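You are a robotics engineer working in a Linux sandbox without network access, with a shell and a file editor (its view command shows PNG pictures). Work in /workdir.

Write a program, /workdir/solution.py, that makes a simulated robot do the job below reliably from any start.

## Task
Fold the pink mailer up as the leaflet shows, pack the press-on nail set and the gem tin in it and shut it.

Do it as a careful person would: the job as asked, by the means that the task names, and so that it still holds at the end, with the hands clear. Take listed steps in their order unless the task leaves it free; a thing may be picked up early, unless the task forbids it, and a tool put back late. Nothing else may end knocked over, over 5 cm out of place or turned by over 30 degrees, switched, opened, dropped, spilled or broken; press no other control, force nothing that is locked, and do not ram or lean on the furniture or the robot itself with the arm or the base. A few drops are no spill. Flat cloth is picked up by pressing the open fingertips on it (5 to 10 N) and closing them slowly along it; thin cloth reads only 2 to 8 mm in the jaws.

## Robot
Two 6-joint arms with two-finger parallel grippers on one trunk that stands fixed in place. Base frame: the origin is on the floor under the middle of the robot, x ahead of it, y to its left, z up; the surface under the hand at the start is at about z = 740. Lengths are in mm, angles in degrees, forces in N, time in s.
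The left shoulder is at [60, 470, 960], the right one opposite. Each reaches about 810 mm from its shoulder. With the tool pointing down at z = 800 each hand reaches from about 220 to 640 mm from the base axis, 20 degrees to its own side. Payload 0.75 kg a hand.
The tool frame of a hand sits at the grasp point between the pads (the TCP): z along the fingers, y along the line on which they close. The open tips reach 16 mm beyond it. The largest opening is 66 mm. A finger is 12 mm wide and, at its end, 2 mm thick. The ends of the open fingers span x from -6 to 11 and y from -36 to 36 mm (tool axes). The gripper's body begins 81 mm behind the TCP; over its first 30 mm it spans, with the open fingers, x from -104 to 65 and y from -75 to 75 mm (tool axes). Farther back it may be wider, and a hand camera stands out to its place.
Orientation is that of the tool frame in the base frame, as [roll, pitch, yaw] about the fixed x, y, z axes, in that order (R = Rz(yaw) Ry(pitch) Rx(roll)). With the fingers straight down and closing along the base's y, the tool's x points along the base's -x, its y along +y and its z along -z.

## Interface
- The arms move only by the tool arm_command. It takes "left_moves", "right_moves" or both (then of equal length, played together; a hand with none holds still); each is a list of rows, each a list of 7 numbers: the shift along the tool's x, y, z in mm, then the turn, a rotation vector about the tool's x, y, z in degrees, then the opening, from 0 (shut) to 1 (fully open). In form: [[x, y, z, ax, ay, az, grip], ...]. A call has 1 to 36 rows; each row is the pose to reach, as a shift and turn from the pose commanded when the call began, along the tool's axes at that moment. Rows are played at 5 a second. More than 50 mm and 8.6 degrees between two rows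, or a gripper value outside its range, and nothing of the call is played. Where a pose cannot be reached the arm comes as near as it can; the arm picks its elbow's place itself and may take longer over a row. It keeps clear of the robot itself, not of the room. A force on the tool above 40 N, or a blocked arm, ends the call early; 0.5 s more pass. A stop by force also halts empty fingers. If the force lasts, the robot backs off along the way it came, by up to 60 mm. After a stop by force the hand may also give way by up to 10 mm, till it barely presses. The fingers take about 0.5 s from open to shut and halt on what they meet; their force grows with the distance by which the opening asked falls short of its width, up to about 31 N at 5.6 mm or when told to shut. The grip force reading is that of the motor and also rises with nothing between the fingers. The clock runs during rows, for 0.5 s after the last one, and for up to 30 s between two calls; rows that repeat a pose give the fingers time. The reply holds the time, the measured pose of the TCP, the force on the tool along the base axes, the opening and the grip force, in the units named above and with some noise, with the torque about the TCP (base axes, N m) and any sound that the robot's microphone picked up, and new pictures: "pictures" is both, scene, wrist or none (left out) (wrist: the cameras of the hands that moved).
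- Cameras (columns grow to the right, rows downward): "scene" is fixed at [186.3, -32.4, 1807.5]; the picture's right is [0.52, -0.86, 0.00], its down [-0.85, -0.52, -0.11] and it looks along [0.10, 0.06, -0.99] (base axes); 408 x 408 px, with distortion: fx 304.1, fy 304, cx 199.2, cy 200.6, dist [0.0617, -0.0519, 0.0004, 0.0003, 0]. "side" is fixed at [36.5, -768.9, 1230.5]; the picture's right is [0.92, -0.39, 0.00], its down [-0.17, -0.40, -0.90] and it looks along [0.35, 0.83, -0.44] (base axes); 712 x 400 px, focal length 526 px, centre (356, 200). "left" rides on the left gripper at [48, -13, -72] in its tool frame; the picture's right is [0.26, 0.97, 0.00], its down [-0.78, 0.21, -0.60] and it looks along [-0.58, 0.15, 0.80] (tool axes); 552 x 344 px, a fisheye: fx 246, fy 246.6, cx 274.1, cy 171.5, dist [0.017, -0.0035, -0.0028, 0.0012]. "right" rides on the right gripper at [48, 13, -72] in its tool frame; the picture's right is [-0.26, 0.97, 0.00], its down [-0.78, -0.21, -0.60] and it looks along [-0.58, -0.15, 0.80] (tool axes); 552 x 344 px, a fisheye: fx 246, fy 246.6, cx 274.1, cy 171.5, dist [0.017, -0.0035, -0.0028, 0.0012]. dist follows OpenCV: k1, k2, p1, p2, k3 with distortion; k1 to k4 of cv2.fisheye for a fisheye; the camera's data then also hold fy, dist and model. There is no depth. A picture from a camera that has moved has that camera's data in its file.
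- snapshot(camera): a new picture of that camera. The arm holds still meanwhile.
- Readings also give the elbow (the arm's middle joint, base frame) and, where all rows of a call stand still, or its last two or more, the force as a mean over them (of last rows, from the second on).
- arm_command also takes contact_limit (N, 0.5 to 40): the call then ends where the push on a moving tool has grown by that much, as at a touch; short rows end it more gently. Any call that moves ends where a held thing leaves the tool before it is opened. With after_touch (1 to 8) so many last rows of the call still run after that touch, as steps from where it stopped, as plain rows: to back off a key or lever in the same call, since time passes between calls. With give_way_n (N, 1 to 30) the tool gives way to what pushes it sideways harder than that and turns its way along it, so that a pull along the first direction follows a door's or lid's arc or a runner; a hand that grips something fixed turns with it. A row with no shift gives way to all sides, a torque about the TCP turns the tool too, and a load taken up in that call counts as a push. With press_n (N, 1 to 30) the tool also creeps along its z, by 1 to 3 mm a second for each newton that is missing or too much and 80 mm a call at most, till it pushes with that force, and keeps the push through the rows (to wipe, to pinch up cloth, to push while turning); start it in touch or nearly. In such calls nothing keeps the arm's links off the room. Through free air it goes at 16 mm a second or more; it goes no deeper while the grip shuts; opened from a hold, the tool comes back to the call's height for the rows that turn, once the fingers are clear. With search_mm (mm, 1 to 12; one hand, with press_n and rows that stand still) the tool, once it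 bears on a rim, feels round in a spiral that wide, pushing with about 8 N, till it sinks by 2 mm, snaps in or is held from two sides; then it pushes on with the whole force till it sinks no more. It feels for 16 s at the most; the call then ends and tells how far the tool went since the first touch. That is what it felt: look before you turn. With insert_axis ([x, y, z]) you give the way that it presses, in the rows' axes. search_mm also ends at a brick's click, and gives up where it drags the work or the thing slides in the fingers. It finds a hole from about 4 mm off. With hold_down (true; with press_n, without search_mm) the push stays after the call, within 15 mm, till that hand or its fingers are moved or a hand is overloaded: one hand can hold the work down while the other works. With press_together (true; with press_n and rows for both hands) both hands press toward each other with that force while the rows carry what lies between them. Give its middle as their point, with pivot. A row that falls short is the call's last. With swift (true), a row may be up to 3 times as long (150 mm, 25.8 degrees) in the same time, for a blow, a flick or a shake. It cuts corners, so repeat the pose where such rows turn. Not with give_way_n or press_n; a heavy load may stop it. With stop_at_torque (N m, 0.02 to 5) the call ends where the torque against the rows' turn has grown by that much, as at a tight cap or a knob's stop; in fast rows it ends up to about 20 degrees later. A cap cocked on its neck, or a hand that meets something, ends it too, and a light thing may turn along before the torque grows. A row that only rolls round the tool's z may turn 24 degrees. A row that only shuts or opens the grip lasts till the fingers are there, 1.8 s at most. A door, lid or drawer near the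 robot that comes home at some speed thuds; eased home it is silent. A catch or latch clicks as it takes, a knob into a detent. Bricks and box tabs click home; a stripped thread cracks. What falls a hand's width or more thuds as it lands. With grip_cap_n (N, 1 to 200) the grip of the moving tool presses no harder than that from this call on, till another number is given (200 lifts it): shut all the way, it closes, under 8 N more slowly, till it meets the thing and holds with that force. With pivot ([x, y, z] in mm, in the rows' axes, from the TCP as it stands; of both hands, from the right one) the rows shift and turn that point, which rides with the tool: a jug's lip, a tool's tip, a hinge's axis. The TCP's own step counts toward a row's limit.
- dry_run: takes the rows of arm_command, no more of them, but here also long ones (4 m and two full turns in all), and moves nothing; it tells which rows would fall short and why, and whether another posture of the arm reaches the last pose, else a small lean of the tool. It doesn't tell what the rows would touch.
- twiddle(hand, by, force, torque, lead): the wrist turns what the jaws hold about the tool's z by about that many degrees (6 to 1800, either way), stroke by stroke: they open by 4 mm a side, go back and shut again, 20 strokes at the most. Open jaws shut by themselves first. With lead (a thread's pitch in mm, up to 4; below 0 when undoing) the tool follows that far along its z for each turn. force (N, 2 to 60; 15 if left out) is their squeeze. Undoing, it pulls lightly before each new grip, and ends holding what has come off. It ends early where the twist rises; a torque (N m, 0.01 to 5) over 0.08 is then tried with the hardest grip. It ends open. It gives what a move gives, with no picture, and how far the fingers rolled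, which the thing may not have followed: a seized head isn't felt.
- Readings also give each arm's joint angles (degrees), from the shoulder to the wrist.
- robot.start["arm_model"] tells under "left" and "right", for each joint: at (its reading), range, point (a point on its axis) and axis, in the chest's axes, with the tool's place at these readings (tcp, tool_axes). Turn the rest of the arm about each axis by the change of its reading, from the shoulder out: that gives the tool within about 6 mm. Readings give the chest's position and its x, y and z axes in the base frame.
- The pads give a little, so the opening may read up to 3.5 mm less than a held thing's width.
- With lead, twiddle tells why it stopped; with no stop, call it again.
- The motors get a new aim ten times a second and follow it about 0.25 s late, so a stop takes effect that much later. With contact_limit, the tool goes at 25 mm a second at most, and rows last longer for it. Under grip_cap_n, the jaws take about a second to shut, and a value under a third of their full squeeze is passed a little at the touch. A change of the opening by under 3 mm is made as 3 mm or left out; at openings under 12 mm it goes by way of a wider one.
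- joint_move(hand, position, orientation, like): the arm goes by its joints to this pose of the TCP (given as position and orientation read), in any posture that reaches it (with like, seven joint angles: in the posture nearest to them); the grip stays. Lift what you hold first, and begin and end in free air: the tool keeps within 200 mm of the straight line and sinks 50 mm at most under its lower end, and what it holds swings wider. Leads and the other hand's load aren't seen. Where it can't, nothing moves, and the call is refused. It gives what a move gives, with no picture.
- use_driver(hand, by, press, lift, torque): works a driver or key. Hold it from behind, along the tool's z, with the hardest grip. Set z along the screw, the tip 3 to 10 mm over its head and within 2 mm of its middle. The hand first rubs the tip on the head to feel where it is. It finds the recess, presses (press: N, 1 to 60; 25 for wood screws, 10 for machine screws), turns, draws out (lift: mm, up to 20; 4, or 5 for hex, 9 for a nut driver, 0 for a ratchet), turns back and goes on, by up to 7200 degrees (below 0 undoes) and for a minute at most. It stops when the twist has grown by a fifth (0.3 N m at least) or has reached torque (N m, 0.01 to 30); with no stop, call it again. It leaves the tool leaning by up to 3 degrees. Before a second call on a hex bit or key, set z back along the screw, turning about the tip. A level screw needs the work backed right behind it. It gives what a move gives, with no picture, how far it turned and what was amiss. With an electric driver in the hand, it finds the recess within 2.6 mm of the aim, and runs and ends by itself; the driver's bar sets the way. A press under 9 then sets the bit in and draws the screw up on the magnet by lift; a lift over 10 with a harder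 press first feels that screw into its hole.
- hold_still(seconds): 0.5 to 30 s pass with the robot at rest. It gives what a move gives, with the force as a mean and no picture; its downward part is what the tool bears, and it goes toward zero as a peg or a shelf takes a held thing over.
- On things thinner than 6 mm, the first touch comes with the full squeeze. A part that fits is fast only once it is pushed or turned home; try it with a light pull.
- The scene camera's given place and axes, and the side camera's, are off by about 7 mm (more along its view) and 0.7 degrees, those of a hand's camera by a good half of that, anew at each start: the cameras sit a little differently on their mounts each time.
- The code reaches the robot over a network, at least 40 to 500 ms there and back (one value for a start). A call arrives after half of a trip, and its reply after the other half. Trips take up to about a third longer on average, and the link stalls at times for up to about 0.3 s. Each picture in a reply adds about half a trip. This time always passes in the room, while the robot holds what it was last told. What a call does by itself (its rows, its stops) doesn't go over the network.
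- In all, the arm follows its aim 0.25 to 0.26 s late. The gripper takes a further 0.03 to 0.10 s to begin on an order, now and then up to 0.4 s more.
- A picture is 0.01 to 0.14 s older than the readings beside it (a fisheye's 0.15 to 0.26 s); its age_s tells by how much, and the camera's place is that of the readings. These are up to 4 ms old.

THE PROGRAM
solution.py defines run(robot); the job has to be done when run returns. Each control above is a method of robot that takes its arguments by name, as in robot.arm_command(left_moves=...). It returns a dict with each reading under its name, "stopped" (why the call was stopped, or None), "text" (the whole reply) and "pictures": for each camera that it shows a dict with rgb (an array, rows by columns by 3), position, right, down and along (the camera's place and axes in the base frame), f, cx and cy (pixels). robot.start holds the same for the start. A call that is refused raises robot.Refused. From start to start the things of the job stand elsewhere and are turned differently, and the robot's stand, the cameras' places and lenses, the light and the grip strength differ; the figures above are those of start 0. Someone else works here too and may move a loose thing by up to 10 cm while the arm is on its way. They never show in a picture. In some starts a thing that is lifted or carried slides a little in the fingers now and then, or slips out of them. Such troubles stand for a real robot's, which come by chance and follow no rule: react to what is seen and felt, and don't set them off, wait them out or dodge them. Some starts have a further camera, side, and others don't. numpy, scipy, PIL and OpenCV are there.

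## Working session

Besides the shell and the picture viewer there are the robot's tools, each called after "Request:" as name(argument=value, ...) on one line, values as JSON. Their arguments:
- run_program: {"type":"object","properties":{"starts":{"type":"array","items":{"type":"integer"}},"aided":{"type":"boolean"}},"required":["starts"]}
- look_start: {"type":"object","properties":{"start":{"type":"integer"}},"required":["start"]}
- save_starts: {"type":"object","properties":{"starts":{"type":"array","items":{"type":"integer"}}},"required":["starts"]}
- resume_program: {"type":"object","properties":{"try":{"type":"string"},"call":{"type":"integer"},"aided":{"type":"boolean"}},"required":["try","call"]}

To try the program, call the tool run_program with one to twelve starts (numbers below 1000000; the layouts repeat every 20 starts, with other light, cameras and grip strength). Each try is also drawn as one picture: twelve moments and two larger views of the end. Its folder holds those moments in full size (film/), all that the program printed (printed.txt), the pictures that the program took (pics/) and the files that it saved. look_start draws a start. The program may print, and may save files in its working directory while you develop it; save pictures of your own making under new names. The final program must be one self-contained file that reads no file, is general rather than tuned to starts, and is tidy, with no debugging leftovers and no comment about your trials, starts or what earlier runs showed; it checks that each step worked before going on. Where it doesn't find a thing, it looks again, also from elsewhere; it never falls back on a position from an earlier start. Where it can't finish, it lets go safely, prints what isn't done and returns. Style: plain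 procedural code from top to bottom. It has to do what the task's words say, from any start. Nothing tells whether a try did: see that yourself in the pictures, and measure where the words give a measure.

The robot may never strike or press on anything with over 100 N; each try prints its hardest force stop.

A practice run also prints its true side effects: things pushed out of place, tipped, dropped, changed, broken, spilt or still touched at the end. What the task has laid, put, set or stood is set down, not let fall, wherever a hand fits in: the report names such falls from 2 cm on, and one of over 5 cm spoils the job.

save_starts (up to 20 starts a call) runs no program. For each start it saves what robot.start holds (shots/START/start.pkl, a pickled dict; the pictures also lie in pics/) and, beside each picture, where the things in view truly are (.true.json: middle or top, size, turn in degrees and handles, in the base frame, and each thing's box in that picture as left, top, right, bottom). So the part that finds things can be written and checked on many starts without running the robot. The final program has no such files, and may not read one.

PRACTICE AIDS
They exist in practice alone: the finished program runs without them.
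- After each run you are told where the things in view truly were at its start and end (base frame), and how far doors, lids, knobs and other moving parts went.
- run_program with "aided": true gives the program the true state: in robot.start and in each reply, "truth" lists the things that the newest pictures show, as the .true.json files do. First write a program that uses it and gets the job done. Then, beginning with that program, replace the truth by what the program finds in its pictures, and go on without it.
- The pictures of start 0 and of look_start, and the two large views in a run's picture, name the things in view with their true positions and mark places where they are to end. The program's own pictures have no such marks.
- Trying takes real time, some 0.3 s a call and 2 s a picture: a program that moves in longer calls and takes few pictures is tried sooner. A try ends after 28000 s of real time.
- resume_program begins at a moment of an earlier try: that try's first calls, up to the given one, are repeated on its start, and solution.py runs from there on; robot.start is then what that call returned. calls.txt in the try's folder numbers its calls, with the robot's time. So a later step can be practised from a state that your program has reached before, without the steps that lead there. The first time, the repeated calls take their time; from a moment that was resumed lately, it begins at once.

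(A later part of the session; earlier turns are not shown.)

```bash
cd /workdir && cat src/d_prep.py src/e_items.py; cat ov
```

```text
# ---------------------------------------------------------------- getting ready

WORKPLACE = V(390, 0, 0)
EXACT, ROUGH = (6, 10, 2), (18, 20, 6)
# where a hand looks at the blank from: x, y on its own side, height, tilt and spin
FIRST_VIEWS = [(400, 210, 140, 10, 90), (420, 150, 130, 20, 135), (460, 110, 130, 25, 160), (300, 110, 130, 25, 0),
               (380, 90, 130, 40, -90)]
CLOSE_VIEWS = [(380, 230, 120, 18, 90), (460, 70, 90, 14, 180), (470, 90, 100, 45, 140), (290, 90, 90, 42, 0),
               (320, 130, 90, 10, 45), (400, 70, 120, 62, -90), (370, 40, 100, 8, -90), (480, 80, 90, 50, -165)]


def begin(robot):
    S.update(robot=robot, reply=robot.start, clicks=0, bent=[], packed={}, adrift=set(), mount={}, told={}, joints={},
             drag={hand: np.zeros(6) for hand in HANDS}, aim={hand: {'gap': 66} for hand in HANDS},
             fit={'x': MIDDLE[0], 'y': 0, 'yaw': 0})
    scene = [0.5] * 3 + [5] * 3
    arm = [0.3] * 3 + [3] * 3 + [0.5] * 3 + [3] * 3 + [1.2] * 3 + [3] * 3
    S['unknown'] = ['x', 'y', 'yaw', *[('scene', i) for i in range(6)], *itertools.product(HANDS, range(18))]
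    S['spread'] = np.diag(V(50, 50, 20, *scene, *arm, *arm) ** 2)
    S['fit'].update({key: 0 for key in itertools.product(('scene', *HANDS), range(18))})
    for hand in HANDS:
        (p, R), (axes, place) = read_pose(hand), given_pose(robot.start['pictures'][hand])
        S['mount'][hand] = R.T @ axes, R.T @ (place - p)
        S['told'][hand] = p, R
        adopt(hand)


def aside(hand):
    return aim_at((400, 400 * SIDE[hand], TABLE + 190), lean(hand, 0, 90), 66)


def stand_aside():
    go({hand: route(hand, aside(hand), 150) for hand in HANDS}, 45, 8.2)


def learn(view):
    """Lets one picture of the flat blank improve the mounting errors of the arms and cameras."""
    fit, spread, explained = refine([view], S['unknown'], S['spread'], (40, 25, 15, 8, 4, 3, 3))
    good = explained > 40 and doubt([view], fit) < 0.05
    if good:
        S['fit'], S['spread'] = fit, spread
    return good


def calibrate(viewpoints):
    """Finds the flat blank and learns from it where the fingertips and the cameras truly are."""
    S['spread'][:3, :3] += np.diag(V(50, 50, 20) ** 2)
    stand_aside()
    for _ in range(TRIES):
        view = take('scene')
        search(view)
        if learn(view):
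            break
    else:
        raise Unfinished('the flat mailer is not to be seen')
    offset = V(*np.clip([S['fit']['x'] - WORKPLACE[0], S['fit']['y']], (-20, -200), (20, 200)), TABLE)
    for hand in HANDS:
        s = SIDE[hand]
        for x, y, z, tilt, spin in viewpoints:
            travel(hand, aim_at(offset * V(1, s * offset[1] > 0, 1) + V(x, s * y, z), lean(hand, tilt, spin), 66), 80)
            learn(take(hand))
        travel(hand, aside(hand), 130)


def choose_workplace():
    """The hand that is to work at the lid, and a pose of the blank that brings the lid within that hand's reach
    and keeps both clear of the leaflet."""
    view = take('scene')
    white, places = from_above(view, view['white'] & (view['light'] > 0.8), (700, 0), 360, 4)
    leaflet = places[cv2.morphologyEx((white > 0.5).astype(np.uint8), cv2.MORPH_OPEN, np.ones((3, 3))) > 0]
    leaflet = leaflet[(leaflet[:, 0] > 520) & (leaflet[:, 0] < 780)]
    options = []
    for x, y, yaw, hand in itertools.product(range(385, 364, -5), range(-75, 76, 15), range(-18, 19, 2), HANDS):
        ahead, beside = ((leaflet - (x, y)) @ Rz(yaw)[:2, :2]).T * [[1], [SIDE[hand]]]
        room = np.hypot(np.maximum(ahead - 243, 0), np.maximum(-52 - beside, 0))[beside < 250].min(initial=80) - 20
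        reach = np.linalg.norm((V(x, y, 0) + Rz(yaw) @ V(221, 241 * SIDE[hand], 0) - shoulder(hand))[:2])
        cost = np.sum(V((385 - x) / 8, y / 25, yaw / 7, max(0, 22 - room) / 3, max(0, reach - 543) / 4) ** 2)
        options.append((cost - room / 500, hand, x, y, yaw))
    _, hand, *pose = min(options)
    return hand, V(*pose)


def slide_blank(now, pose):
    """Slides the mailer with one hand's fingertips on the flat card at each side."""
    def tips(hand, point, u, z, push=0):
        x, y, yaw = now + (pose - now) * u
        return aim_at(V(x, y, TABLE + z) + Rz(yaw) @ V(point[0], point[1] * SIDE[hand], 0), lean(hand, 35, 0, 75), 0,
                      (0, 0, -push))

    def handiest(hand):
        flat = [(0, 175)] + [(-78, 108), (78, 108), (155, 100)] * (not S['bent'])
        return min(flat, key=lambda point: max(abs(tips(hand, point, u, 0)['p'][0] - 385) for u in (0, 1)))

    def slide(hand, point):
        level = tip_height(hand)
        way = tips(hand, point, 1, 0)['p'] - tips(hand, point, 0, 0)['p']
        rubbing = V(0, 0, -8) + 5.5 * way / max(8, np.linalg.norm(way))
        return [dict(tips(hand, point, u, level), force=rubbing, rows=1) for u in np.linspace(0, 1, rows)] \
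            + [slowly(tips(hand, point, 1, level, 3), 4), tips(hand, point, 1, 25)]

    points = {hand: handiest(hand) for hand in HANDS}
    rows = 6 + int(np.linalg.norm((pose - now) * V(1, 1, 3)) / 9)
    go({hand: route(hand, tips(hand, points[hand], 0, 25), 90) for hand in HANDS}, 45, 8.2)
    go({hand: [tips(hand, points[hand], 0, 4), slowly(tips(hand, points[hand], 0, 3, 8), 5)] for hand in HANDS}, 10)
    go({hand: slide(hand, points[hand]) for hand in HANDS}, 10)


def slide_box(now, pose):
    """Slides the mailer with both hands' fingertips against its side walls."""
    def tips(hand, u, off, push=0, rows=0):
        x, y, yaw = now + (pose - now) * u
        out = Rz(yaw) @ V(0, SIDE[hand], 0)
        return slowly(aim_at(V(x - 8, y, TABLE + 28) + out * (93.5 + off), Rz(yaw) @ lean(hand, 45, 90), 56, -out * push), rows)

    rows = 5 + int(np.linalg.norm((pose - now) * V(1, 1, 3)) / 9)
    go({hand: route(hand, tips(hand, 0, 50), 100) for hand in HANDS}, 45, 8.2)
    go({hand: [tips(hand, 0, 8, 0, 3), tips(hand, 0, 0, 5, 5), tips(hand, 1, 0, 5, rows), tips(hand, 1, 4, 0, 4),
               tips(hand, 1, 50, 0, 3)] for hand in HANDS})


def drag(tolerance):
    """Brings the mailer to its place if it is farther off than the tolerance in x, y or yaw, and no side is half done."""
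    walls = [fold(hand + ' outer wall') for hand in HANDS]
    for attempt in range(TRIES + 2):
        now = V(fold('x'), fold('y'), fold('yaw'))
        if np.all(abs(S['place'] - now) < V(*tolerance) * (1 + attempt / 3)) or max(walls) > 10 and min(walls) < 80:
            return
        (slide_box if min(walls) >= 80 else slide_blank)(now, S['place'])
        S['fit'].update(zip(('x', 'y', 'yaw'), S['place']))
        look(*HANDS)
    raise Unfinished('the mailer cannot be brought within reach')


def lay_out():
    """Clears the table's middle, brings the blank there and chooses the hand that works at the lid."""
    calibrate(FIRST_VIEWS)
    S['lid hand'], S['place'] = choose_workplace()
    for item in WIDTH:
        make_room(item, S['place'][1])
    look(*HANDS)
    drag(EXACT)
    calibrate(CLOSE_VIEWS)


# ---------------------------------------------------------------- the nail set and the gem tin

WIDTH = {'nail set': 54, 'gem tin': 48}
RADIUS = {'nail set': 52, 'gem tin': 24}
AHEAD = {'nail set': 5, 'gem tin': 1}       # how far beyond an item's middle the fingertips take it


def spot(item):
    """Looks for an item on the table, from the scene camera first and then from the hands."""
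    stand_aside()
    found = find_item(take('scene'), item, MIDDLE, 560)
    for y, hand in itertools.product((400, 470, 320, 220), HANDS):
        if found:
            break
        travel(hand, dict(aside(hand), p=V(350, y * SIDE[hand], TABLE + 160)), 150)
        found = find_item(take(hand), item, (350, (y - 100) * SIDE[hand]), 260)
    if not found:
        raise Unfinished(f'the {item} is not to be seen')
    return found


def grip_aim(hand, item, place, heading):
    """The grip across an item that the arm reaches with ease, clear of the robot's stand."""
    options = []
    for yaw in heading + np.arange(0, 360, 180 if item == 'nail set' else 15):
        aim = aim_at(V(*place, TABLE + 5) + Rz(yaw) @ V(AHEAD[item], 0, 0), Rz(yaw) @ Ry(-15) @ lean(hand, 0, 180), 66)
        q = joints_for(hand, aim)
        housing = (aim['p'] + aim['R'] @ V(-108, 0, -125))[0] - 22
        strain = max(0, 190 - housing) + max(0, abs(q[5]) - 160) + max(0, q[2] - 145) + max(0, 25 - q[4])
        options.append((100 * strain + q[5], aim))
    return min(options, key=lambda option: option[0])[1]


def holds(hand, item):
    return abs(S['reply'][hand + '_opening'] + 1 - WIDTH[item]) < 4


def close_on(hand, aim):
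    move(hand, [slowly(dict(aim, gap=0), 1), slowly(dict(aim, gap=0), 5)], grip_cap_n=10)


def pick_up(hand, item, found):
    """Takes an item from the table, looking at it again from right above."""
    for _ in range(2 * TRIES):
        aim = grip_aim(hand, item, *found)
        nearby = np.linalg.norm(aim['p'] - S['aim'][hand]['p']) < 120
        travel(hand, shifted(aim, z=45), 50 if nearby else 130)
        again = find_item(take(hand), item, found[0], 150)
        moved = not again or np.linalg.norm(again[0] - found[0]) > 12 or abs((again[1] - found[1] + 90) % 180 - 90) > 12
        found = again or spot(item)
        if moved:
            continue
        aim = grip_aim(hand, item, *found)
        move(hand, route(hand, shifted(aim, z=25), 25) + [aim], 12)
        if tip_height(hand) < 12:
            close_on(hand, aim)
            if holds(hand, item):
                return
        move(hand, [slowly(aim, 3), shifted(aim, z=45)], 15, grip_cap_n=200)
    raise Unfinished(f'the {item} cannot be picked up')


def let_go(hand):
    aim = dict(S['aim'][hand], gap=66)
    move(hand, [slowly(aim, 4), shifted(aim, z=60)], 20, grip_cap_n=200)


def make_room(item, middle):
    """Sets an item aside if it lies where the flaps and the hands need the table, with the mailer at y = middle or 0."""
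    for _ in range(TRIES):
        place, heading = spot(item)
        hand = 'left' if place[1] > 0 else 'right'
        limit = max(0, middle * SIDE[hand]) + 258 + RADIUS[item]
        if abs(place[1]) > limit:
            return
        pick_up(hand, item, (place, heading))
        aim = S['aim'][hand]
        goal = dict(aim, p=V(np.clip(aim['p'][0], 310, 380), SIDE[hand] * (limit + 27), aim['p'][2]))
        try:
            move(hand, [shifted(aim, z=12), shifted(goal, z=12), goal], 15, carrying=True)
        except Stopped:
            pass
        let_go(hand)
    raise Unfinished(f'the {item} cannot be moved out of the way')


def in_box(hand, x, y, z, gap=0):
    """The grip on an item over the floor, leaning clear of the lid and the side wall; z is its lowest edge."""
    roll = Rx(10 * SIDE[hand])
    return at(V(x, y, z + 7.7) + roll @ V(0, 0, 5), roll @ Ry(-15) @ lean(hand, 0, 180), gap)


def put_in(hand, item, y):
    """Carries the held item over the side wall and sets it on the floor, the nail set against the back wall."""
    s = SIDE[hand]
    move(hand, [shifted(S['aim'][hand], z=20)], 15, carrying=True)
    travel(hand, in_box(hand, -10, 250 * s, 15), 25, carrying=True)
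    look(OTHER[hand])
    move(hand, [in_box(hand, -10, 190 * s, 78), in_box(hand, -5, y, 78), in_box(hand, 6, y, 78)], carrying=True)
    seen = find_item(take(hand), item, S['aim'][hand]['p'], 70, TABLE + tip_height(hand) + 12)
    if not seen or not holds(hand, item):
        raise Stopped('the item slipped')
    x = 6 + np.clip(1 - in_mailer(seen[0])[0], -8, 8)
    snug = x + (7 if item == 'nail set' else 0)
    move(hand, [in_box(hand, x, y, 76), in_box(hand, x, y, 4), in_box(hand, snug, y, 2), in_box(hand, snug, y, -1)], 10,
         carrying=True)
    gap = WIDTH[item] + 7
    move(hand, [slowly(in_box(hand, snug, y, -1, gap), 4), in_box(hand, snug - 2, y, 15, gap),
                in_box(hand, 4, y, 80, gap), in_box(hand, -5, y, 85, 66)], 15, grip_cap_n=200)


def lies_inside(hand, item):
    """Looks into the mailer from above; gives the item's place on its floor, or None."""
    travel(hand, in_box(hand, -5, 30 * SIDE[hand], 85, 66), 95)
    seen = find_item(take(hand), item, (fold('x'), fold('y')), 110, TABLE + 20)
    move(hand, [shifted(S['aim'][hand], -10, 190 * SIDE[hand], 20)])
    return in_mailer(seen[0]) if seen and np.all(abs(in_mailer(seen[0])) < (45, 75)) else None


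def pack(item):
    for _ in attempts(lambda: item in S['packed'], f'the {item} is not in the mailer'):
        found = spot(item)
        hand = 'left' if found[0][1] > 0 else 'right'
        pick_up(hand, item, found)
        put_in(hand, item, 35 * SIDE[hand])
        place = lies_inside(hand, item)
        if place is not None:
            S['packed'][item] = place
        look(*HANDS)


#!/usr/bin/env python3
import sys,glob,re
for d in sorted(glob.glob('/workdir/runs/%s_start*'%sys.argv[1]),key=lambda d:int(d.split('start')[-1])):
    o=[]; last=''
    for l in open(d+'/log.txt'):
        l=l.strip(); n=l.split(' ')[0]
        if '##' in l: w=l.split(); o.append('%s%s@%s'%(w[2].replace('fold_','').replace('raise_','r').replace('start_','')[:5],w[3][0] if len(w)>4 and w[3][0] in 'lrng' else '',n))
        elif 'STOP' in l and 'left the tool' not in l: o.append('['+n+' '+re.sub(r'stopped in |row \d+ |\(the readings.*| on the tool passed its limit|; the comm.*','',l.split('STOP ')[1])[:45]+']')
        elif 'LOST' in l: o.append('[LOST %s]'%n)
        elif 'PRINT' in l or 'Error' in l: o.append('=> '+l.replace('PRINT ',''))
        elif ' see ' in l: last=l
    print(d.split('/')[-1],' '.join(o)); print('   ',re.sub(r' [lr]([fb]e|wt|iw|ow)=-?\d+/\d+','',last))
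```

Request:
run_program(starts=[16,17,18,19,1,3,6,7], aided=true)

```text
start 16: the program ran to its end; ended at 1173 s after 431 calls; force stops 0; side effects: none; picture: runs/098_start16/film.png
truly, at the start (base frame, mm): pink mailer middle [375.0, 3.0, 741.0], turned -62.0 degrees; press-on nail set middle [318.0, -299.0, 748.0], turned -7.0 degrees; pink mailer inside top [379.0, 5.0, 743.0], turned -62.0 degrees; gem tin middle [308.0, 363.0, 748.0], turned -86.0 degrees; pink mailer left back ear middle [396.0, 135.0, 741.0], turned to 0.0 degrees (shut 90.0, open 0.0); pink mailer left wall top middle [305.0, 136.0, 741.0], turned to -0.0 degrees (shut 90.0, open 0.0); pink mailer left inner wall middle [290.0, 165.0, 741.0], turned to -0.0 degrees (shut 90.0, open 0.0); pink mailer left lid wing middle [472.0, 164.0, 741.0], turned to 0.0 degrees (shut 90.0, open 0.0); pink mailer left outer wall middle [320.0, 107.0, 741.0], turned to -0.0 degrees (shut 90.0, open 0.0); pink mailer back wall middle [447.0, 40.0, 741.0], turned to -0.0 degrees (shut 90.0, open 0.0); pink mailer front wall middle [304.0, -35.0, 741.0], turned to 0.0 degrees (shut 90.0, open 0.0); pink mailer left front ear middle [255.0, 61.0, 741.0], turned to -0.0 degrees (shut 90.0, open 0.0); pink mailer lid middle [517.0, 77.0, 741.0], turned to -0.0 degrees (shut 90.0, open 0.0); pink mailer right front ear middle [354.0, -129.0, 741.0], turned to -0.0 degrees (shut 90.0, open 0.0); pink mailer tuck flap middle [584.0, 112.0, 741.0], turned to -0.0 degrees (shut 90.0, open 0.0); pink mailer right outer wall middle [430.0, -102.0, 741.0], turned to -0.0 degrees (shut 90.0, open 0.0)
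truly, at the end (base frame, mm): pink mailer middle [406.0, 1.0, 741.0], turned -89.0 degrees; press-on nail set middle [320.0, -333.0, 748.0], turned -7.0 degrees; pink mailer inside top [410.0, 1.0, 743.0], turned -89.0 degrees; gem tin middle [308.0, 363.0, 748.0], turned -86.0 degrees; pink mailer left lid wing middle [457.0, 100.0, 851.0], turned to 0.9 degrees (shut 90.0, open 0.0); pink mailer right lid wing middle [460.0, -96.0, 851.0], turned to -0.8 degrees (shut 90.0, open 0.0); purple towel middle [618.0, 564.0, 763.0], its own corners [[540.0, 628.0, 743.0], [612.0, 511.0, 742.0], [729.0, 507.0, 743.0], [583.0, 646.0, 751.0]], 25% lying open; pink mailer left wall top middle [405.0, 87.0, 800.0], turned to 94.3 degrees (shut 90.0, open 0.0); pink mailer right wall top middle [407.0, -84.0, 800.0], turned to 94.8 degrees (shut 90.0, open 0.0); pink mailer left outer wall middle [405.0, 90.0, 771.0], turned to 89.6 degrees (shut 90.0, open 0.0); pink mailer left back ear middle [435.0, 87.0, 770.0], turned to 89.8 degrees (shut 90.0, open 0.0); pink mailer left front ear middle [376.0, 86.0, 770.0], turned to 89.8 degrees (shut 90.0, open 0.0); pink mailer left inner wall middle [405.0, 83.0, 771.0], turned to 85.0 degrees (shut 90.0, open 0.0); pink mailer right outer wall middle [407.0, -87.0, 771.0], turned to 89.5 degrees (shut 90.0, open 0.0); pink mailer right front ear middle [378.0, -84.0, 770.0], turned to 89.5 degrees (shut 90.0, open 0.0); pink mailer right back ear middle [437.0, -83.0, 770.0], turned to 89.5 degrees (shut 90.0, open 0.0)
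truly, parts that move: pink mailer left back ear turns from 90 (shut) to 0 (open) degrees: 0 at the start, -67.4 to 172 on the way, 89.8 at the end; pink mailer left wall top turns from 90 (shut) to 0 (open) degrees: -0 at the start, -0 to 98.7 on the way, 94.3 at the end; pink mailer left inner wall turns from 90 (shut) to 0 (open) degrees: -0 at the start, -0.2 to 111.1 on the way, 85 at the end; pink mailer left lid wing turns from 90 (shut) to 0 (open) degrees: 0 at the start, 0 to 1 on the way, 0.9 at the end; pink mailer left outer wall turns from 90 (shut) to 0 (open) degrees: -0 at the start, -0 to 90.7 on the way, 89.6 at the end; pink mailer back wall turns from 90 (shut) to 0 (open) degrees: -0 at the start, -0 to 159.1 on the way, 89.4 at the end; pink mailer front wall turns from 90 (shut) to 0 (open) degrees: 0 at the start, 0 to 150.7 on the way, 89.5 at the end; pink mailer left front ear turns from 90 (shut) to 0 (open) degrees: -0 at the start, -43.9 to 172 on the way, 89.8 at the end
The job is not finished: the nail set cannot be picked up.

start 17: the program ran to its end; ended at 1422 s after 567 calls; force stops 0; side effects: none; picture: runs/098_start17/film.png
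truly, at the start (base frame, mm): pink mailer middle [406.0, 109.0, 741.0], turned -75.0 degrees; press-on nail set middle [319.0, -176.0, 748.0], turned 45.0 degrees; pink mailer inside top [410.0, 110.0, 743.0], turned -75.0 degrees; gem tin middle [337.0, 379.0, 748.0], turned -102.0 degrees; pink mailer right front ear middle [356.0, -15.0, 741.0], turned to -0.0 degrees (shut 90.0, open 0.0); pink mailer right wall top middle [444.0, -37.0, 741.0], turned to -0.0 degrees (shut 90.0, open 0.0); pink mailer right outer wall middle [436.0, -5.0, 741.0], turned to -0.0 degrees (shut 90.0, open 0.0); pink mailer right inner wall middle [452.0, -68.0, 741.0], turned to -0.0 degrees (shut 90.0, open 0.0); pink mailer front wall middle [328.0, 89.0, 741.0], turned to 0.0 degrees (shut 90.0, open 0.0); pink mailer left inner wall middle [360.0, 286.0, 741.0], turned to -0.0 degrees (shut 90.0, open 0.0); pink mailer left wall top middle [368.0, 255.0, 741.0], turned to -0.0 degrees (shut 90.0, open 0.0); pink mailer right back ear middle [510.0, 25.0, 741.0], turned to 0.0 degrees (shut 90.0, open 0.0); pink mailer left back ear middle [456.0, 233.0, 741.0], turned to 0.0 degrees (shut 90.0, open 0.0); pink mailer left outer wall middle [376.0, 223.0, 741.0], turned to -0.0 degrees (shut 90.0, open 0.0); pink mailer left lid wing middle [536.0, 245.0, 741.0], turned to 0.0 degrees (shut 90.0, open 0.0); pink mailer back wall middle [484.0, 130.0, 741.0], turned to -0.0 degrees (shut 90.0, open 0.0)
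truly, at the end (base frame, mm): pink mailer middle [398.0, 170.0, 741.0], turned -150.0 degrees; press-on nail set middle [360.0, 151.0, 751.0], turned 120.0 degrees; pink mailer inside top [400.0, 166.0, 743.0], turned -150.0 degrees; gem tin middle [395.0, 195.0, 751.0], turned 128.0 degrees; pink mailer left front ear middle [458.0, 237.0, 770.0], turned to 89.5 degrees (shut 90.0, open 0.0); pink mailer left wall top middle [472.0, 212.0, 800.0], turned to 94.9 degrees (shut 90.0, open 0.0); pink mailer front wall middle [372.0, 215.0, 771.0], turned to 89.3 degrees (shut 90.0, open 0.0); pink mailer tuck flap middle [374.0, 212.0, 770.0], turned to 88.1 degrees (shut 90.0, open 0.0); pink mailer left lid wing middle [466.0, 207.0, 777.0], turned to 89.8 degrees (shut 90.0, open 0.0); pink mailer left outer wall middle [475.0, 214.0, 771.0], turned to 89.6 degrees (shut 90.0, open 0.0); pink mailer left inner wall middle [469.0, 210.0, 771.0], turned to 84.4 degrees (shut 90.0, open 0.0); pink mailer lid middle [398.0, 169.0, 798.0], turned to 91.5 degrees (shut 90.0, open 0.0); pink mailer left back ear middle [486.0, 187.0, 769.0], turned to 89.5 degrees (shut 90.0, open 0.0); pink mailer right front ear middle [310.0, 153.0, 770.0], turned to 90.0 degrees (shut 90.0, open 0.0); pink mailer right wall top middle [324.0, 128.0, 800.0], turned to 94.0 degrees (shut 90.0, open 0.0); pink mailer right lid wing middle [332.0, 131.0, 777.0], turned to 90.8 degrees (shut 90.0, open 0.0)
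truly, parts that move: pink mailer right front ear turns from 90 (shut) to 0 (open) degrees: -0 at the start, -66.4 to 171.8 on the way, 90 at the end; pink mailer right wall top turns from 90 (shut) to 0 (open) degrees: -0 at the start, -0.1 to 98.9 on the way, 94 at the end; pink mailer right outer wall turns from 90 (shut) to 0 (open) degrees: -0 at the start, -0 to 90.7 on the way, 89.6 at the end; pink mailer right inner wall turns from 90 (shut) to 0 (open) degrees: -0 at the start, -0 to 110.1 on the way, 85.3 at the end; pink mailer front wall turns from 90 (shut) to 0 (open) degrees: 0 at the start, 0 to 157.3 on the way, 89.3 at the end; pink mailer left inner wall turns from 90 (shut) to 0 (open) degrees: -0 at the start, -1.1 to 110.7 on the way, 84.4 at the end; pink mailer left wall top turns from 90 (shut) to 0 (open) degrees: -0 at the start, -0.1 to 98.2 on the way, 94.9 at the end; pink mailer right back ear turns from 90 (shut) to 0 (open) degrees: 0 at the start, -59.1 to 172 on the way, 90 at the end
The mailer is folded, packed and shut.

start 18: the program ran to its end; ended at 1507 s after 502 calls; force stops 0; side effects: none; picture: runs/098_start18/film.png
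truly, at the start (base frame, mm): pink mailer middle [347.0, 48.0, 741.0], turned -82.0 degrees; press-on nail set middle [299.0, -318.0, 748.0], turned -120.0 degrees; pink mailer inside top [351.0, 49.0, 743.0], turned -82.0 degrees; gem tin middle [313.0, 308.0, 748.0], turned -62.0 degrees; pink mailer right inner wall middle [373.0, -133.0, 741.0], turned to -0.0 degrees (shut 90.0, open 0.0); pink mailer right wall top middle [369.0, -101.0, 741.0], turned to -0.0 degrees (shut 90.0, open 0.0); pink mailer right outer wall middle [364.0, -69.0, 741.0], turned to -0.0 degrees (shut 90.0, open 0.0); pink mailer right front ear middle [284.0, -70.0, 741.0], turned to -0.0 degrees (shut 90.0, open 0.0); pink mailer right back ear middle [441.0, -47.0, 741.0], turned to 0.0 degrees (shut 90.0, open 0.0); pink mailer left wall top middle [325.0, 197.0, 741.0], turned to -0.0 degrees (shut 90.0, open 0.0); pink mailer left inner wall middle [321.0, 229.0, 741.0], turned to -0.0 degrees (shut 90.0, open 0.0); pink mailer left outer wall middle [330.0, 165.0, 741.0], turned to -0.0 degrees (shut 90.0, open 0.0); pink mailer left back ear middle [410.0, 166.0, 741.0], turned to 0.0 degrees (shut 90.0, open 0.0); pink mailer right lid wing middle [520.0, -26.0, 741.0], turned to 0.0 degrees (shut 90.0, open 0.0); pink mailer left front ear middle [253.0, 143.0, 741.0], turned to -0.0 degrees (shut 90.0, open 0.0); pink mailer left lid wing middle [492.0, 169.0, 741.0], turned to 0.0 degrees (shut 90.0, open 0.0)
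truly, at the end (base frame, mm): pink mailer middle [393.0, -2.0, 741.0], turned -91.0 degrees; press-on nail set middle [395.0, -39.0, 751.0], turned 0.0 degrees; pink mailer inside top [397.0, -2.0, 743.0], turned -91.0 degrees; gem tin middle [391.0, 35.0, 752.0], turned -106.0 degrees; purple towel middle [618.0, 514.0, 763.0], its own corners [[540.0, 578.0, 743.0], [612.0, 461.0, 742.0], [729.0, 457.0, 743.0], [584.0, 596.0, 751.0]], 25% lying open; pink mailer left wall top middle [394.0, 83.0, 800.0], turned to 94.3 degrees (shut 90.0, open 0.0); pink mailer right wall top middle [392.0, -87.0, 800.0], turned to 94.1 degrees (shut 90.0, open 0.0); pink mailer left outer wall middle [394.0, 87.0, 771.0], turned to 89.6 degrees (shut 90.0, open 0.0); pink mailer right outer wall middle [392.0, -90.0, 771.0], turned to 89.6 degrees (shut 90.0, open 0.0); pink mailer left front ear middle [365.0, 83.0, 770.0], turned to 89.9 degrees (shut 90.0, open 0.0); pink mailer left back ear middle [422.0, 83.0, 769.0], turned to 89.9 degrees (shut 90.0, open 0.0); pink mailer left inner wall middle [394.0, 80.0, 771.0], turned to 85.0 degrees (shut 90.0, open 0.0); pink mailer left lid wing middle [395.0, 74.0, 777.0], turned to 91.8 degrees (shut 90.0, open 0.0); pink mailer right back ear middle [420.0, -87.0, 769.0], turned to 89.6 degrees (shut 90.0, open 0.0); pink mailer right front ear middle [362.0, -87.0, 770.0], turned to 89.6 degrees (shut 90.0, open 0.0); pink mailer right inner wall middle [392.0, -83.0, 771.0], turned to 85.2 degrees (shut 90.0, open 0.0)
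truly, parts that move: pink mailer right inner wall turns from 90 (shut) to 0 (open) degrees: -0 at the start, -0 to 110 on the way, 85.2 at the end; pink mailer right wall top turns from 90 (shut) to 0 (open) degrees: -0 at the start, -0.1 to 98.9 on the way, 94.1 at the end; pink mailer right outer wall turns from 90 (shut) to 0 (open) degrees: -0 at the start, -0.1 to 90.6 on the way, 89.6 at the end; pink mailer right front ear turns from 90 (shut) to 0 (open) degrees: -0 at the start, -66.8 to 167 on the way, 89.6 at the end; pink mailer right back ear turns from 90 (shut) to 0 (open) degrees: 0 at the start, -65.2 to 172 on the way, 89.6 at the end; pink mailer left wall top turns from 90 (shut) to 0 (open) degrees: -0 at the start, -0 to 98.6 on the way, 94.3 at the end; pink mailer left inner wall turns from 90 (shut) to 0 (open) degrees: -0 at the start, -0.6 to 103.5 on the way, 85 at the end; pink mailer left outer wall turns from 90 (shut) to 0 (open) degrees: -0 at the start, -0 to 90.7 on the way, 89.6 at the end
The mailer is folded, packed and shut.

start 19: the program ran to its end; ended at 1477 s after 529 calls; force stops 0; side effects: none; picture: runs/098_start19/film.png
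truly, at the start (base frame, mm): pink mailer middle [415.0, 125.0, 741.0], turned -68.0 degrees; press-on nail set middle [301.0, -213.0, 748.0], turned -56.0 degrees; pink mailer inside top [419.0, 126.0, 743.0], turned -68.0 degrees; gem tin middle [285.0, 412.0, 748.0], turned -104.0 degrees; pink mailer right front ear middle [381.0, -5.0, 741.0], turned to -0.0 degrees (shut 90.0, open 0.0); pink mailer front wall middle [340.0, 95.0, 741.0], turned to 0.0 degrees (shut 90.0, open 0.0); pink mailer left inner wall middle [347.0, 294.0, 741.0], turned to -0.0 degrees (shut 90.0, open 0.0); pink mailer left wall top middle [359.0, 265.0, 741.0], turned to -0.0 degrees (shut 90.0, open 0.0); pink mailer left outer wall middle [371.0, 234.0, 741.0], turned to -0.0 degrees (shut 90.0, open 0.0); pink mailer right outer wall middle [459.0, 15.0, 741.0], turned to -0.0 degrees (shut 90.0, open 0.0); pink mailer left back ear middle [449.0, 254.0, 741.0], turned to 0.0 degrees (shut 90.0, open 0.0); pink mailer right wall top middle [471.0, -15.0, 741.0], turned to -0.0 degrees (shut 90.0, open 0.0); pink mailer left front ear middle [301.0, 195.0, 741.0], turned to -0.0 degrees (shut 90.0, open 0.0); pink mailer right inner wall middle [483.0, -45.0, 741.0], turned to -0.0 degrees (shut 90.0, open 0.0); pink mailer left lid wing middle [528.0, 276.0, 741.0], turned to 0.0 degrees (shut 90.0, open 0.0); pink mailer right back ear middle [529.0, 55.0, 741.0], turned to 0.0 degrees (shut 90.0, open 0.0)
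truly, at the end (base frame, mm): pink mailer middle [412.0, 2.0, 741.0], turned -90.0 degrees; press-on nail set middle [417.0, -31.0, 751.0], turned 0.0 degrees; pink mailer inside top [416.0, 2.0, 743.0], turned -90.0 degrees; gem tin middle [413.0, 39.0, 752.0], turned -177.0 degrees; pink mailer left wall top middle [412.0, 87.0, 800.0], turned to 94.2 degrees (shut 90.0, open 0.0); pink mailer right wall top middle [412.0, -83.0, 800.0], turned to 93.9 degrees (shut 90.0, open 0.0); pink mailer left outer wall middle [412.0, 91.0, 771.0], turned to 89.6 degrees (shut 90.0, open 0.0); pink mailer right outer wall middle [412.0, -86.0, 771.0], turned to 89.6 degrees (shut 90.0, open 0.0); purple towel middle [618.0, 614.0, 763.0], its own corners [[540.0, 678.0, 743.0], [612.0, 561.0, 742.0], [729.0, 557.0, 743.0], [584.0, 696.0, 751.0]], 25% lying open; pink mailer left front ear middle [383.0, 87.0, 770.0], turned to 89.9 degrees (shut 90.0, open 0.0); pink mailer right front ear middle [383.0, -83.0, 770.0], turned to 89.9 degrees (shut 90.0, open 0.0); pink mailer left inner wall middle [412.0, 83.0, 771.0], turned to 85.1 degrees (shut 90.0, open 0.0); pink mailer left back ear middle [440.0, 87.0, 769.0], turned to 90.0 degrees (shut 90.0, open 0.0); pink mailer right inner wall middle [412.0, -79.0, 771.0], turned to 85.4 degrees (shut 90.0, open 0.0); pink mailer right back ear middle [441.0, -83.0, 769.0], turned to 90.0 degrees (shut 90.0, open 0.0); pink mailer left lid wing middle [413.0, 79.0, 777.0], turned to 90.0 degrees (shut 90.0, open 0.0)
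truly, parts that move: pink mailer right front ear turns from 90 (shut) to 0 (open) degrees: -0 at the start, -73.5 to 167 on the way, 89.9 at the end; pink mailer front wall turns from 90 (shut) to 0 (open) degrees: 0 at the start, 0 to 159.5 on the way, 89.3 at the end; pink mailer left inner wall turns from 90 (shut) to 0 (open) degrees: -0 at the start, -1.6 to 95.4 on the way, 85.1 at the end; pink mailer left wall top turns from 90 (shut) to 0 (open) degrees: -0 at the start, -0.1 to 98.3 on the way, 94.2 at the end; pink mailer left outer wall turns from 90 (shut) to 0 (open) degrees: -0 at the start, -0 to 90.7 on the way, 89.6 at the end; pink mailer right outer wall turns from 90 (shut) to 0 (open) degrees: -0 at the start, -0 to 90.6 on the way, 89.6 at the end; pink mailer left back ear turns from 90 (shut) to 0 (open) degrees: 0 at the start, -68.7 to 172 on the way, 90 at the end; pink mailer right wall top turns from 90 (shut) to 0 (open) degrees: -0 at the start, -0.1 to 98.9 on the way, 93.9 at the end
The mailer is folded, packed and shut.

start 1: the program ran to its end; ended at 1271 s after 479 calls; force stops 0; side effects: none; picture: runs/098_start1/film.png
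truly, at the start (base frame, mm): pink mailer middle [404.0, 8.0, 741.0], turned -59.0 degrees; press-on nail set middle [358.0, -247.0, 748.0], turned -73.0 degrees; pink mailer inside top [407.0, 11.0, 743.0], turned -59.0 degrees; gem tin middle [382.0, 370.0, 748.0], turned -69.0 degrees; pink mailer left back ear middle [417.0, 141.0, 741.0], turned to 0.0 degrees (shut 90.0, open 0.0); pink mailer left wall top middle [327.0, 138.0, 741.0], turned to -0.0 degrees (shut 90.0, open 0.0); pink mailer left inner wall middle [310.0, 166.0, 741.0], turned to -0.0 degrees (shut 90.0, open 0.0); pink mailer left outer wall middle [343.0, 110.0, 741.0], turned to -0.0 degrees (shut 90.0, open 0.0); pink mailer left lid wing middle [492.0, 175.0, 741.0], turned to 0.0 degrees (shut 90.0, open 0.0); pink mailer left front ear middle [280.0, 60.0, 741.0], turned to -0.0 degrees (shut 90.0, open 0.0); pink mailer back wall middle [473.0, 50.0, 741.0], turned to -0.0 degrees (shut 90.0, open 0.0); pink mailer lid middle [542.0, 90.0, 741.0], turned to -0.0 degrees (shut 90.0, open 0.0); pink mailer front wall middle [334.0, -33.0, 741.0], turned to 0.0 degrees (shut 90.0, open 0.0); pink mailer tuck flap middle [607.0, 129.0, 741.0], turned to -0.0 degrees (shut 90.0, open 0.0); pink mailer right front ear middle [390.0, -125.0, 741.0], turned to -0.0 degrees (shut 90.0, open 0.0); pink mailer right back ear middle [527.0, -43.0, 741.0], turned to 0.0 degrees (shut 90.0, open 0.0)
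truly, at the end (base frame, mm): pink mailer middle [405.0, -1.0, 741.0], turned -89.0 degrees; press-on nail set middle [410.0, -37.0, 751.0], turned 1.0 degrees; pink mailer inside top [409.0, -1.0, 743.0], turned -89.0 degrees; gem tin middle [403.0, 32.0, 752.0], turned -114.0 degrees; pink mailer right wall top middle [406.0, -86.0, 800.0], turned to 94.0 degrees (shut 90.0, open 0.0); pink mailer left wall top middle [403.0, 84.0, 800.0], turned to 94.0 degrees (shut 90.0, open 0.0); pink mailer right outer wall middle [406.0, -89.0, 771.0], turned to 89.6 degrees (shut 90.0, open 0.0); pink mailer left outer wall middle [403.0, 88.0, 771.0], turned to 89.6 degrees (shut 90.0, open 0.0); pink mailer right front ear middle [377.0, -86.0, 770.0], turned to 90.0 degrees (shut 90.0, open 0.0); pink mailer left back ear middle [432.0, 84.0, 769.0], turned to 89.8 degrees (shut 90.0, open 0.0); pink mailer left front ear middle [374.0, 83.0, 770.0], turned to 89.8 degrees (shut 90.0, open 0.0); pink mailer right inner wall middle [406.0, -82.0, 771.0], turned to 85.3 degrees (shut 90.0, open 0.0); pink mailer right back ear middle [435.0, -85.0, 769.0], turned to 89.9 degrees (shut 90.0, open 0.0); pink mailer left inner wall middle [403.0, 80.0, 771.0], turned to 85.3 degrees (shut 90.0, open 0.0); pink mailer right lid wing middle [407.0, -78.0, 777.0], turned to 89.6 degrees (shut 90.0, open 0.0); pink mailer left lid wing middle [405.0, 75.0, 777.0], turned to 91.8 degrees (shut 90.0, open 0.0)
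truly, parts that move: pink mailer left back ear turns from 90 (shut) to 0 (open) degrees: 0 at the start, -69.4 to 172 on the way, 89.8 at the end; pink mailer left wall top turns from 90 (shut) to 0 (open) degrees: -0 at the start, -0 to 98.9 on the way, 94 at the end; pink mailer left inner wall turns from 90 (shut) to 0 (open) degrees: -0 at the start, -0.7 to 96.9 on the way, 85.3 at the end; pink mailer left outer wall turns from 90 (shut) to 0 (open) degrees: -0 at the start, -0 to 90.7 on the way, 89.6 at the end; pink mailer left lid wing turns from 90 (shut) to 0 (open) degrees: 0 at the start, 0 to 155.7 on the way, 91.8 at the end; pink mailer left front ear turns from 90 (shut) to 0 (open) degrees: -0 at the start, -53.6 to 172 on the way, 89.8 at the end; pink mailer back wall turns from 90 (shut) to 0 (open) degrees: -0 at the start, -0 to 159.7 on the way, 90.8 at the end; pink mailer lid turns from 90 (shut) to 0 (open) degrees: -0 at the start, -12.9 to 91.5 on the way, 91.5 at the end
The mailer is folded, packed and shut.

start 3: the program ran to its end; ended at 1523 s after 555 calls; force stops 0; side effects: none; picture: runs/098_start3/film.png
truly, at the start (base frame, mm): pink mailer middle [353.0, 129.0, 741.0], turned -61.0 degrees; press-on nail set middle [294.0, -263.0, 748.0], turned -168.0 degrees; pink mailer inside top [356.0, 131.0, 743.0], turned -61.0 degrees; gem tin middle [323.0, 365.0, 748.0], turned -113.0 degrees; pink mailer left lid wing middle [447.0, 292.0, 741.0], turned to 0.0 degrees (shut 90.0, open 0.0); pink mailer left back ear middle [371.0, 261.0, 741.0], turned to 0.0 degrees (shut 90.0, open 0.0); pink mailer lid middle [494.0, 206.0, 741.0], turned to -0.0 degrees (shut 90.0, open 0.0); pink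 mailer back wall middle [424.0, 168.0, 741.0], turned to -0.0 degrees (shut 90.0, open 0.0); pink mailer tuck flap middle [560.0, 242.0, 741.0], turned to -0.0 degrees (shut 90.0, open 0.0); pink mailer left outer wall middle [296.0, 232.0, 741.0], turned to -0.0 degrees (shut 90.0, open 0.0); pink mailer left wall top middle [280.0, 261.0, 741.0], turned to -0.0 degrees (shut 90.0, open 0.0); pink mailer right front ear middle [334.0, -4.0, 741.0], turned to -0.0 degrees (shut 90.0, open 0.0); pink mailer left inner wall middle [265.0, 289.0, 741.0], turned to -0.0 degrees (shut 90.0, open 0.0); pink mailer front wall middle [282.0, 90.0, 741.0], turned to 0.0 degrees (shut 90.0, open 0.0); pink mailer right outer wall middle [409.0, 25.0, 741.0], turned to -0.0 degrees (shut 90.0, open 0.0); pink mailer right lid wing middle [541.0, 119.0, 741.0], turned to 0.0 degrees (shut 90.0, open 0.0)
truly, at the end (base frame, mm): pink mailer middle [404.0, 0.0, 741.0], turned -85.0 degrees; press-on nail set middle [412.0, -33.0, 751.0], turned 4.0 degrees; pink mailer inside top [408.0, 0.0, 743.0], turned -85.0 degrees; gem tin middle [404.0, 35.0, 752.0], turned -152.0 degrees; purple towel middle [618.0, 564.0, 763.0], its own corners [[540.0, 628.0, 743.0], [612.0, 511.0, 742.0], [729.0, 507.0, 743.0], [584.0, 646.0, 751.0]], 25% lying open; pink mailer right wall top middle [411.0, -85.0, 800.0], turned to 94.2 degrees (shut 90.0, open 0.0); pink mailer left wall top middle [397.0, 85.0, 800.0], turned to 94.0 degrees (shut 90.0, open 0.0); pink mailer right outer wall middle [411.0, -88.0, 771.0], turned to 89.6 degrees (shut 90.0, open 0.0); pink mailer right front ear middle [381.0, -87.0, 770.0], turned to 90.0 degrees (shut 90.0, open 0.0); pink mailer left outer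 wall middle [397.0, 88.0, 771.0], turned to 89.6 degrees (shut 90.0, open 0.0); pink mailer right inner wall middle [410.0, -81.0, 771.0], turned to 85.1 degrees (shut 90.0, open 0.0); pink mailer right lid wing middle [411.0, -76.0, 777.0], turned to 91.3 degrees (shut 90.0, open 0.0); pink mailer right back ear middle [439.0, -83.0, 769.0], turned to 89.9 degrees (shut 90.0, open 0.0); pink mailer left back ear middle [425.0, 87.0, 769.0], turned to 89.9 degrees (shut 90.0, open 0.0); pink mailer left inner wall middle [397.0, 81.0, 771.0], turned to 85.3 degrees (shut 90.0, open 0.0); pink mailer left front ear middle [368.0, 82.0, 770.0], turned to 89.9 degrees (shut 90.0, open 0.0)
truly, parts that move: pink mailer left lid wing turns from 90 (shut) to 0 (open) degrees: 0 at the start, 0 to 156.3 on the way, 92.1 at the end; pink mailer left back ear turns from 90 (shut) to 0 (open) degrees: 0 at the start, -69.8 to 172 on the way, 89.9 at the end; pink mailer lid turns from 90 (shut) to 0 (open) degrees: -0 at the start, -12.9 to 91.5 on the way, 91.5 at the end; pink mailer back wall turns from 90 (shut) to 0 (open) degrees: -0 at the start, -0 to 159.8 on the way, 90.7 at the end; pink mailer tuck flap turns from 90 (shut) to 0 (open) degrees: -0 at the start, -0 to 114.9 on the way, 88.1 at the end; pink mailer left outer wall turns from 90 (shut) to 0 (open) degrees: -0 at the start, -0 to 90.7 on the way, 89.6 at the end; pink mailer left wall top turns from 90 (shut) to 0 (open) degrees: -0 at the start, -0.6 to 98.4 on the way, 94 at the end; pink mailer right front ear turns from 90 (shut) to 0 (open) degrees: -0 at the start, -51.2 to 168.8 on the way, 90 at the end
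The mailer is folded, packed and shut.

start 6: the program ran to its end; ended at 1346 s after 503 calls; force stops 0; side effects: none; picture: runs/098_start6/film.png
truly, at the start (base frame, mm): pink mailer middle [394.0, 128.0, 741.0], turned -45.0 degrees; press-on nail set middle [300.0, -284.0, 748.0], turned -5.0 degrees; pink mailer inside top [397.0, 131.0, 743.0], turned -45.0 degrees; gem tin middle [281.0, 371.0, 748.0], turned -124.0 degrees; pink mailer left lid wing middle [436.0, 312.0, 741.0], turned to 0.0 degrees (shut 90.0, open 0.0); pink mailer front wall middle [337.0, 71.0, 741.0], turned to 0.0 degrees (shut 90.0, open 0.0); pink mailer right front ear middle [415.0, -4.0, 741.0], turned to -0.0 degrees (shut 90.0, open 0.0); pink mailer left back ear middle [373.0, 260.0, 741.0], turned to 0.0 degrees (shut 90.0, open 0.0); pink mailer tuck flap middle [560.0, 296.0, 741.0], turned to -0.0 degrees (shut 90.0, open 0.0); pink mailer lid middle [506.0, 243.0, 741.0], turned to -0.0 degrees (shut 90.0, open 0.0); pink mailer left front ear middle [262.0, 147.0, 741.0], turned to -0.0 degrees (shut 90.0, open 0.0); purple towel middle [618.0, 564.0, 763.0], its own corners [[540.0, 628.0, 743.0], [612.0, 511.0, 742.0], [729.0, 507.0, 743.0], [584.0, 646.0, 751.0]], 25% lying open; pink mailer right outer wall middle [478.0, 45.0, 741.0], turned to -0.0 degrees (shut 90.0, open 0.0); pink mailer back wall middle [451.0, 186.0, 741.0], turned to -0.0 degrees (shut 90.0, open 0.0); pink mailer left wall top middle [286.0, 234.0, 741.0], turned to -0.0 degrees (shut 90.0, open 0.0); pink mailer left inner wall middle [264.0, 256.0, 741.0], turned to -0.0 degrees (shut 90.0, open 0.0)
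truly, at the end (base frame, mm): pink mailer middle [403.0, -3.0, 741.0], turned -91.0 degrees; press-on nail set middle [407.0, -34.0, 751.0], turned 178.0 degrees; pink mailer inside top [407.0, -3.0, 743.0], turned -91.0 degrees; gem tin middle [404.0, 35.0, 752.0], turned 159.0 degrees; purple towel middle [618.0, 564.0, 763.0], its own corners [[540.0, 628.0, 743.0], [612.0, 511.0, 742.0], [729.0, 507.0, 743.0], [584.0, 646.0, 751.0]], 25% lying open; pink mailer right wall top middle [401.0, -88.0, 800.0], turned to 94.0 degrees (shut 90.0, open 0.0); pink mailer left wall top middle [405.0, 82.0, 800.0], turned to 94.1 degrees (shut 90.0, open 0.0); pink mailer right outer wall middle [401.0, -91.0, 771.0], turned to 89.6 degrees (shut 90.0, open 0.0); pink mailer left outer wall middle [406.0, 86.0, 771.0], turned to 89.6 degrees (shut 90.0, open 0.0); pink mailer right front ear middle [372.0, -87.0, 770.0], turned to 89.4 degrees (shut 90.0, open 0.0); pink mailer right back ear middle [429.0, -89.0, 769.0], turned to 89.5 degrees (shut 90.0, open 0.0); pink mailer right inner wall middle [401.0, -84.0, 771.0], turned to 85.2 degrees (shut 90.0, open 0.0); pink mailer left front ear middle [376.0, 83.0, 770.0], turned to 89.8 degrees (shut 90.0, open 0.0); pink mailer right lid wing middle [402.0, -79.0, 777.0], turned to 92.2 degrees (shut 90.0, open 0.0); pink mailer left back ear middle [434.0, 81.0, 769.0], turned to 89.9 degrees (shut 90.0, open 0.0); pink mailer left inner wall middle [405.0, 79.0, 771.0], turned to 85.2 degrees (shut 90.0, open 0.0)
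truly, parts that move: pink mailer left lid wing turns from 90 (shut) to 0 (open) degrees: 0 at the start, 0 to 151.5 on the way, 89 at the end; pink mailer front wall turns from 90 (shut) to 0 (open) degrees: 0 at the start, 0 to 153.4 on the way, 89.3 at the end; pink mailer right front ear turns from 90 (shut) to 0 (open) degrees: -0 at the start, -53.6 to 169.6 on the way, 89.4 at the end; pink mailer left back ear turns from 90 (shut) to 0 (open) degrees: 0 at the start, -69.1 to 172 on the way, 89.9 at the end; pink mailer tuck flap turns from 90 (shut) to 0 (open) degrees: -0 at the start, -0 to 115.7 on the way, 88.1 at the end; pink mailer lid turns from 90 (shut) to 0 (open) degrees: -0 at the start, -12.9 to 91.5 on the way, 91.5 at the end; pink mailer left front ear turns from 90 (shut) to 0 (open) degrees: -0 at the start, -53.6 to 172 on the way, 89.8 at the end; pink mailer right outer wall turns from 90 (shut) to 0 (open) degrees: -0 at the start, -0.1 to 90.7 on the way, 89.6 at the end
The mailer is folded, packed and shut.

start 7: the program ran to its end; ended at 1274 s after 500 calls; force stops 0; side effects: none; picture: runs/098_start7/film.png
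truly, at the start (base frame, mm): pink mailer middle [437.0, 182.0, 741.0], turned -65.0 degrees; press-on nail set middle [338.0, -193.0, 748.0], turned -10.0 degrees; pink mailer inside top [440.0, 184.0, 743.0], turned -65.0 degrees; gem tin middle [360.0, 405.0, 748.0], turned -90.0 degrees; pink mailer left inner wall middle [358.0, 347.0, 741.0], turned to -0.0 degrees (shut 90.0, open 0.0); pink mailer left wall top middle [372.0, 318.0, 741.0], turned to -0.0 degrees (shut 90.0, open 0.0); pink mailer left outer wall middle [386.0, 288.0, 741.0], turned to -0.0 degrees (shut 90.0, open 0.0); pink mailer left front ear middle [319.0, 245.0, 741.0], turned to -0.0 degrees (shut 90.0, open 0.0); pink mailer left back ear middle [462.0, 313.0, 741.0], turned to 0.0 degrees (shut 90.0, open 0.0); pink mailer right front ear middle [411.0, 51.0, 741.0], turned to -0.0 degrees (shut 90.0, open 0.0); pink mailer front wall middle [364.0, 147.0, 741.0], turned to 0.0 degrees (shut 90.0, open 0.0); pink mailer left lid wing middle [539.0, 340.0, 741.0], turned to 0.0 degrees (shut 90.0, open 0.0); pink mailer right outer wall middle [488.0, 75.0, 741.0], turned to -0.0 degrees (shut 90.0, open 0.0); pink mailer right wall top middle [502.0, 46.0, 741.0], turned to -0.0 degrees (shut 90.0, open 0.0); pink mailer back wall middle [510.0, 217.0, 741.0], turned to -0.0 degrees (shut 90.0, open 0.0); pink mailer right inner wall middle [515.0, 17.0, 741.0], turned to -0.0 degrees (shut 90.0, open 0.0)
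truly, at the end (base frame, mm): pink mailer middle [405.0, -6.0, 741.0], turned -88.0 degrees; press-on nail set middle [412.0, -37.0, 751.0], turned -178.0 degrees; pink mailer inside top [409.0, -6.0, 743.0], turned -88.0 degrees; gem tin middle [407.0, 31.0, 752.0], turned -149.0 degrees; pink mailer right wall top middle [408.0, -91.0, 800.0], turned to 94.2 degrees (shut 90.0, open 0.0); pink mailer left wall top middle [403.0, 79.0, 800.0], turned to 94.2 degrees (shut 90.0, open 0.0); pink mailer right outer wall middle [408.0, -95.0, 771.0], turned to 89.6 degrees (shut 90.0, open 0.0); pink mailer right front ear middle [379.0, -92.0, 770.0], turned to 89.5 degrees (shut 90.0, open 0.0); pink mailer right inner wall middle [408.0, -87.0, 771.0], turned to 85.1 degrees (shut 90.0, open 0.0); pink mailer right back ear middle [436.0, -90.0, 769.0], turned to 89.5 degrees (shut 90.0, open 0.0); pink mailer left outer wall middle [403.0, 82.0, 771.0], turned to 89.6 degrees (shut 90.0, open 0.0); pink mailer right lid wing middle [409.0, -82.0, 777.0], turned to 91.3 degrees (shut 90.0, open 0.0); pink mailer left back ear middle [431.0, 80.0, 769.0], turned to 90.0 degrees (shut 90.0, open 0.0); pink mailer left front ear middle [374.0, 78.0, 770.0], turned to 90.0 degrees (shut 90.0, open 0.0); pink mailer left inner wall middle [403.0, 75.0, 771.0], turned to 85.1 degrees (shut 90.0, open 0.0); pink mailer left lid wing middle [405.0, 70.0, 777.0], turned to 91.5 degrees (shut 90.0, open 0.0)
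truly, parts that move: pink mailer left inner wall turns from 90 (shut) to 0 (open) degrees: -0 at the start, -0.2 to 111.5 on the way, 85.1 at the end; pink mailer left wall top turns from 90 (shut) to 0 (open) degrees: -0 at the start, -0.2 to 98.3 on the way, 94.2 at the end; pink mailer left outer wall turns from 90 (shut) to 0 (open) degrees: -0 at the start, -0 to 90.7 on the way, 89.6 at the end; pink mailer left front ear turns from 90 (shut) to 0 (open) degrees: -0 at the start, -60.5 to 172 on the way, 90 at the end; pink mailer left back ear turns from 90 (shut) to 0 (open) degrees: 0 at the start, -68.1 to 172 on the way, 90 at the end; pink mailer right front ear turns from 90 (shut) to 0 (open) degrees: -0 at the start, -60.5 to 171.9 on the way, 89.5 at the end; pink mailer front wall turns from 90 (shut) to 0 (open) degrees: 0 at the start, 0 to 155.5 on the way, 89.3 at the end; pink mailer left lid wing turns from 90 (shut) to 0 (open) degrees: 0 at the start, 0 to 156.2 on the way, 91.5 at the end
The mailer is folded, packed and shut.
```

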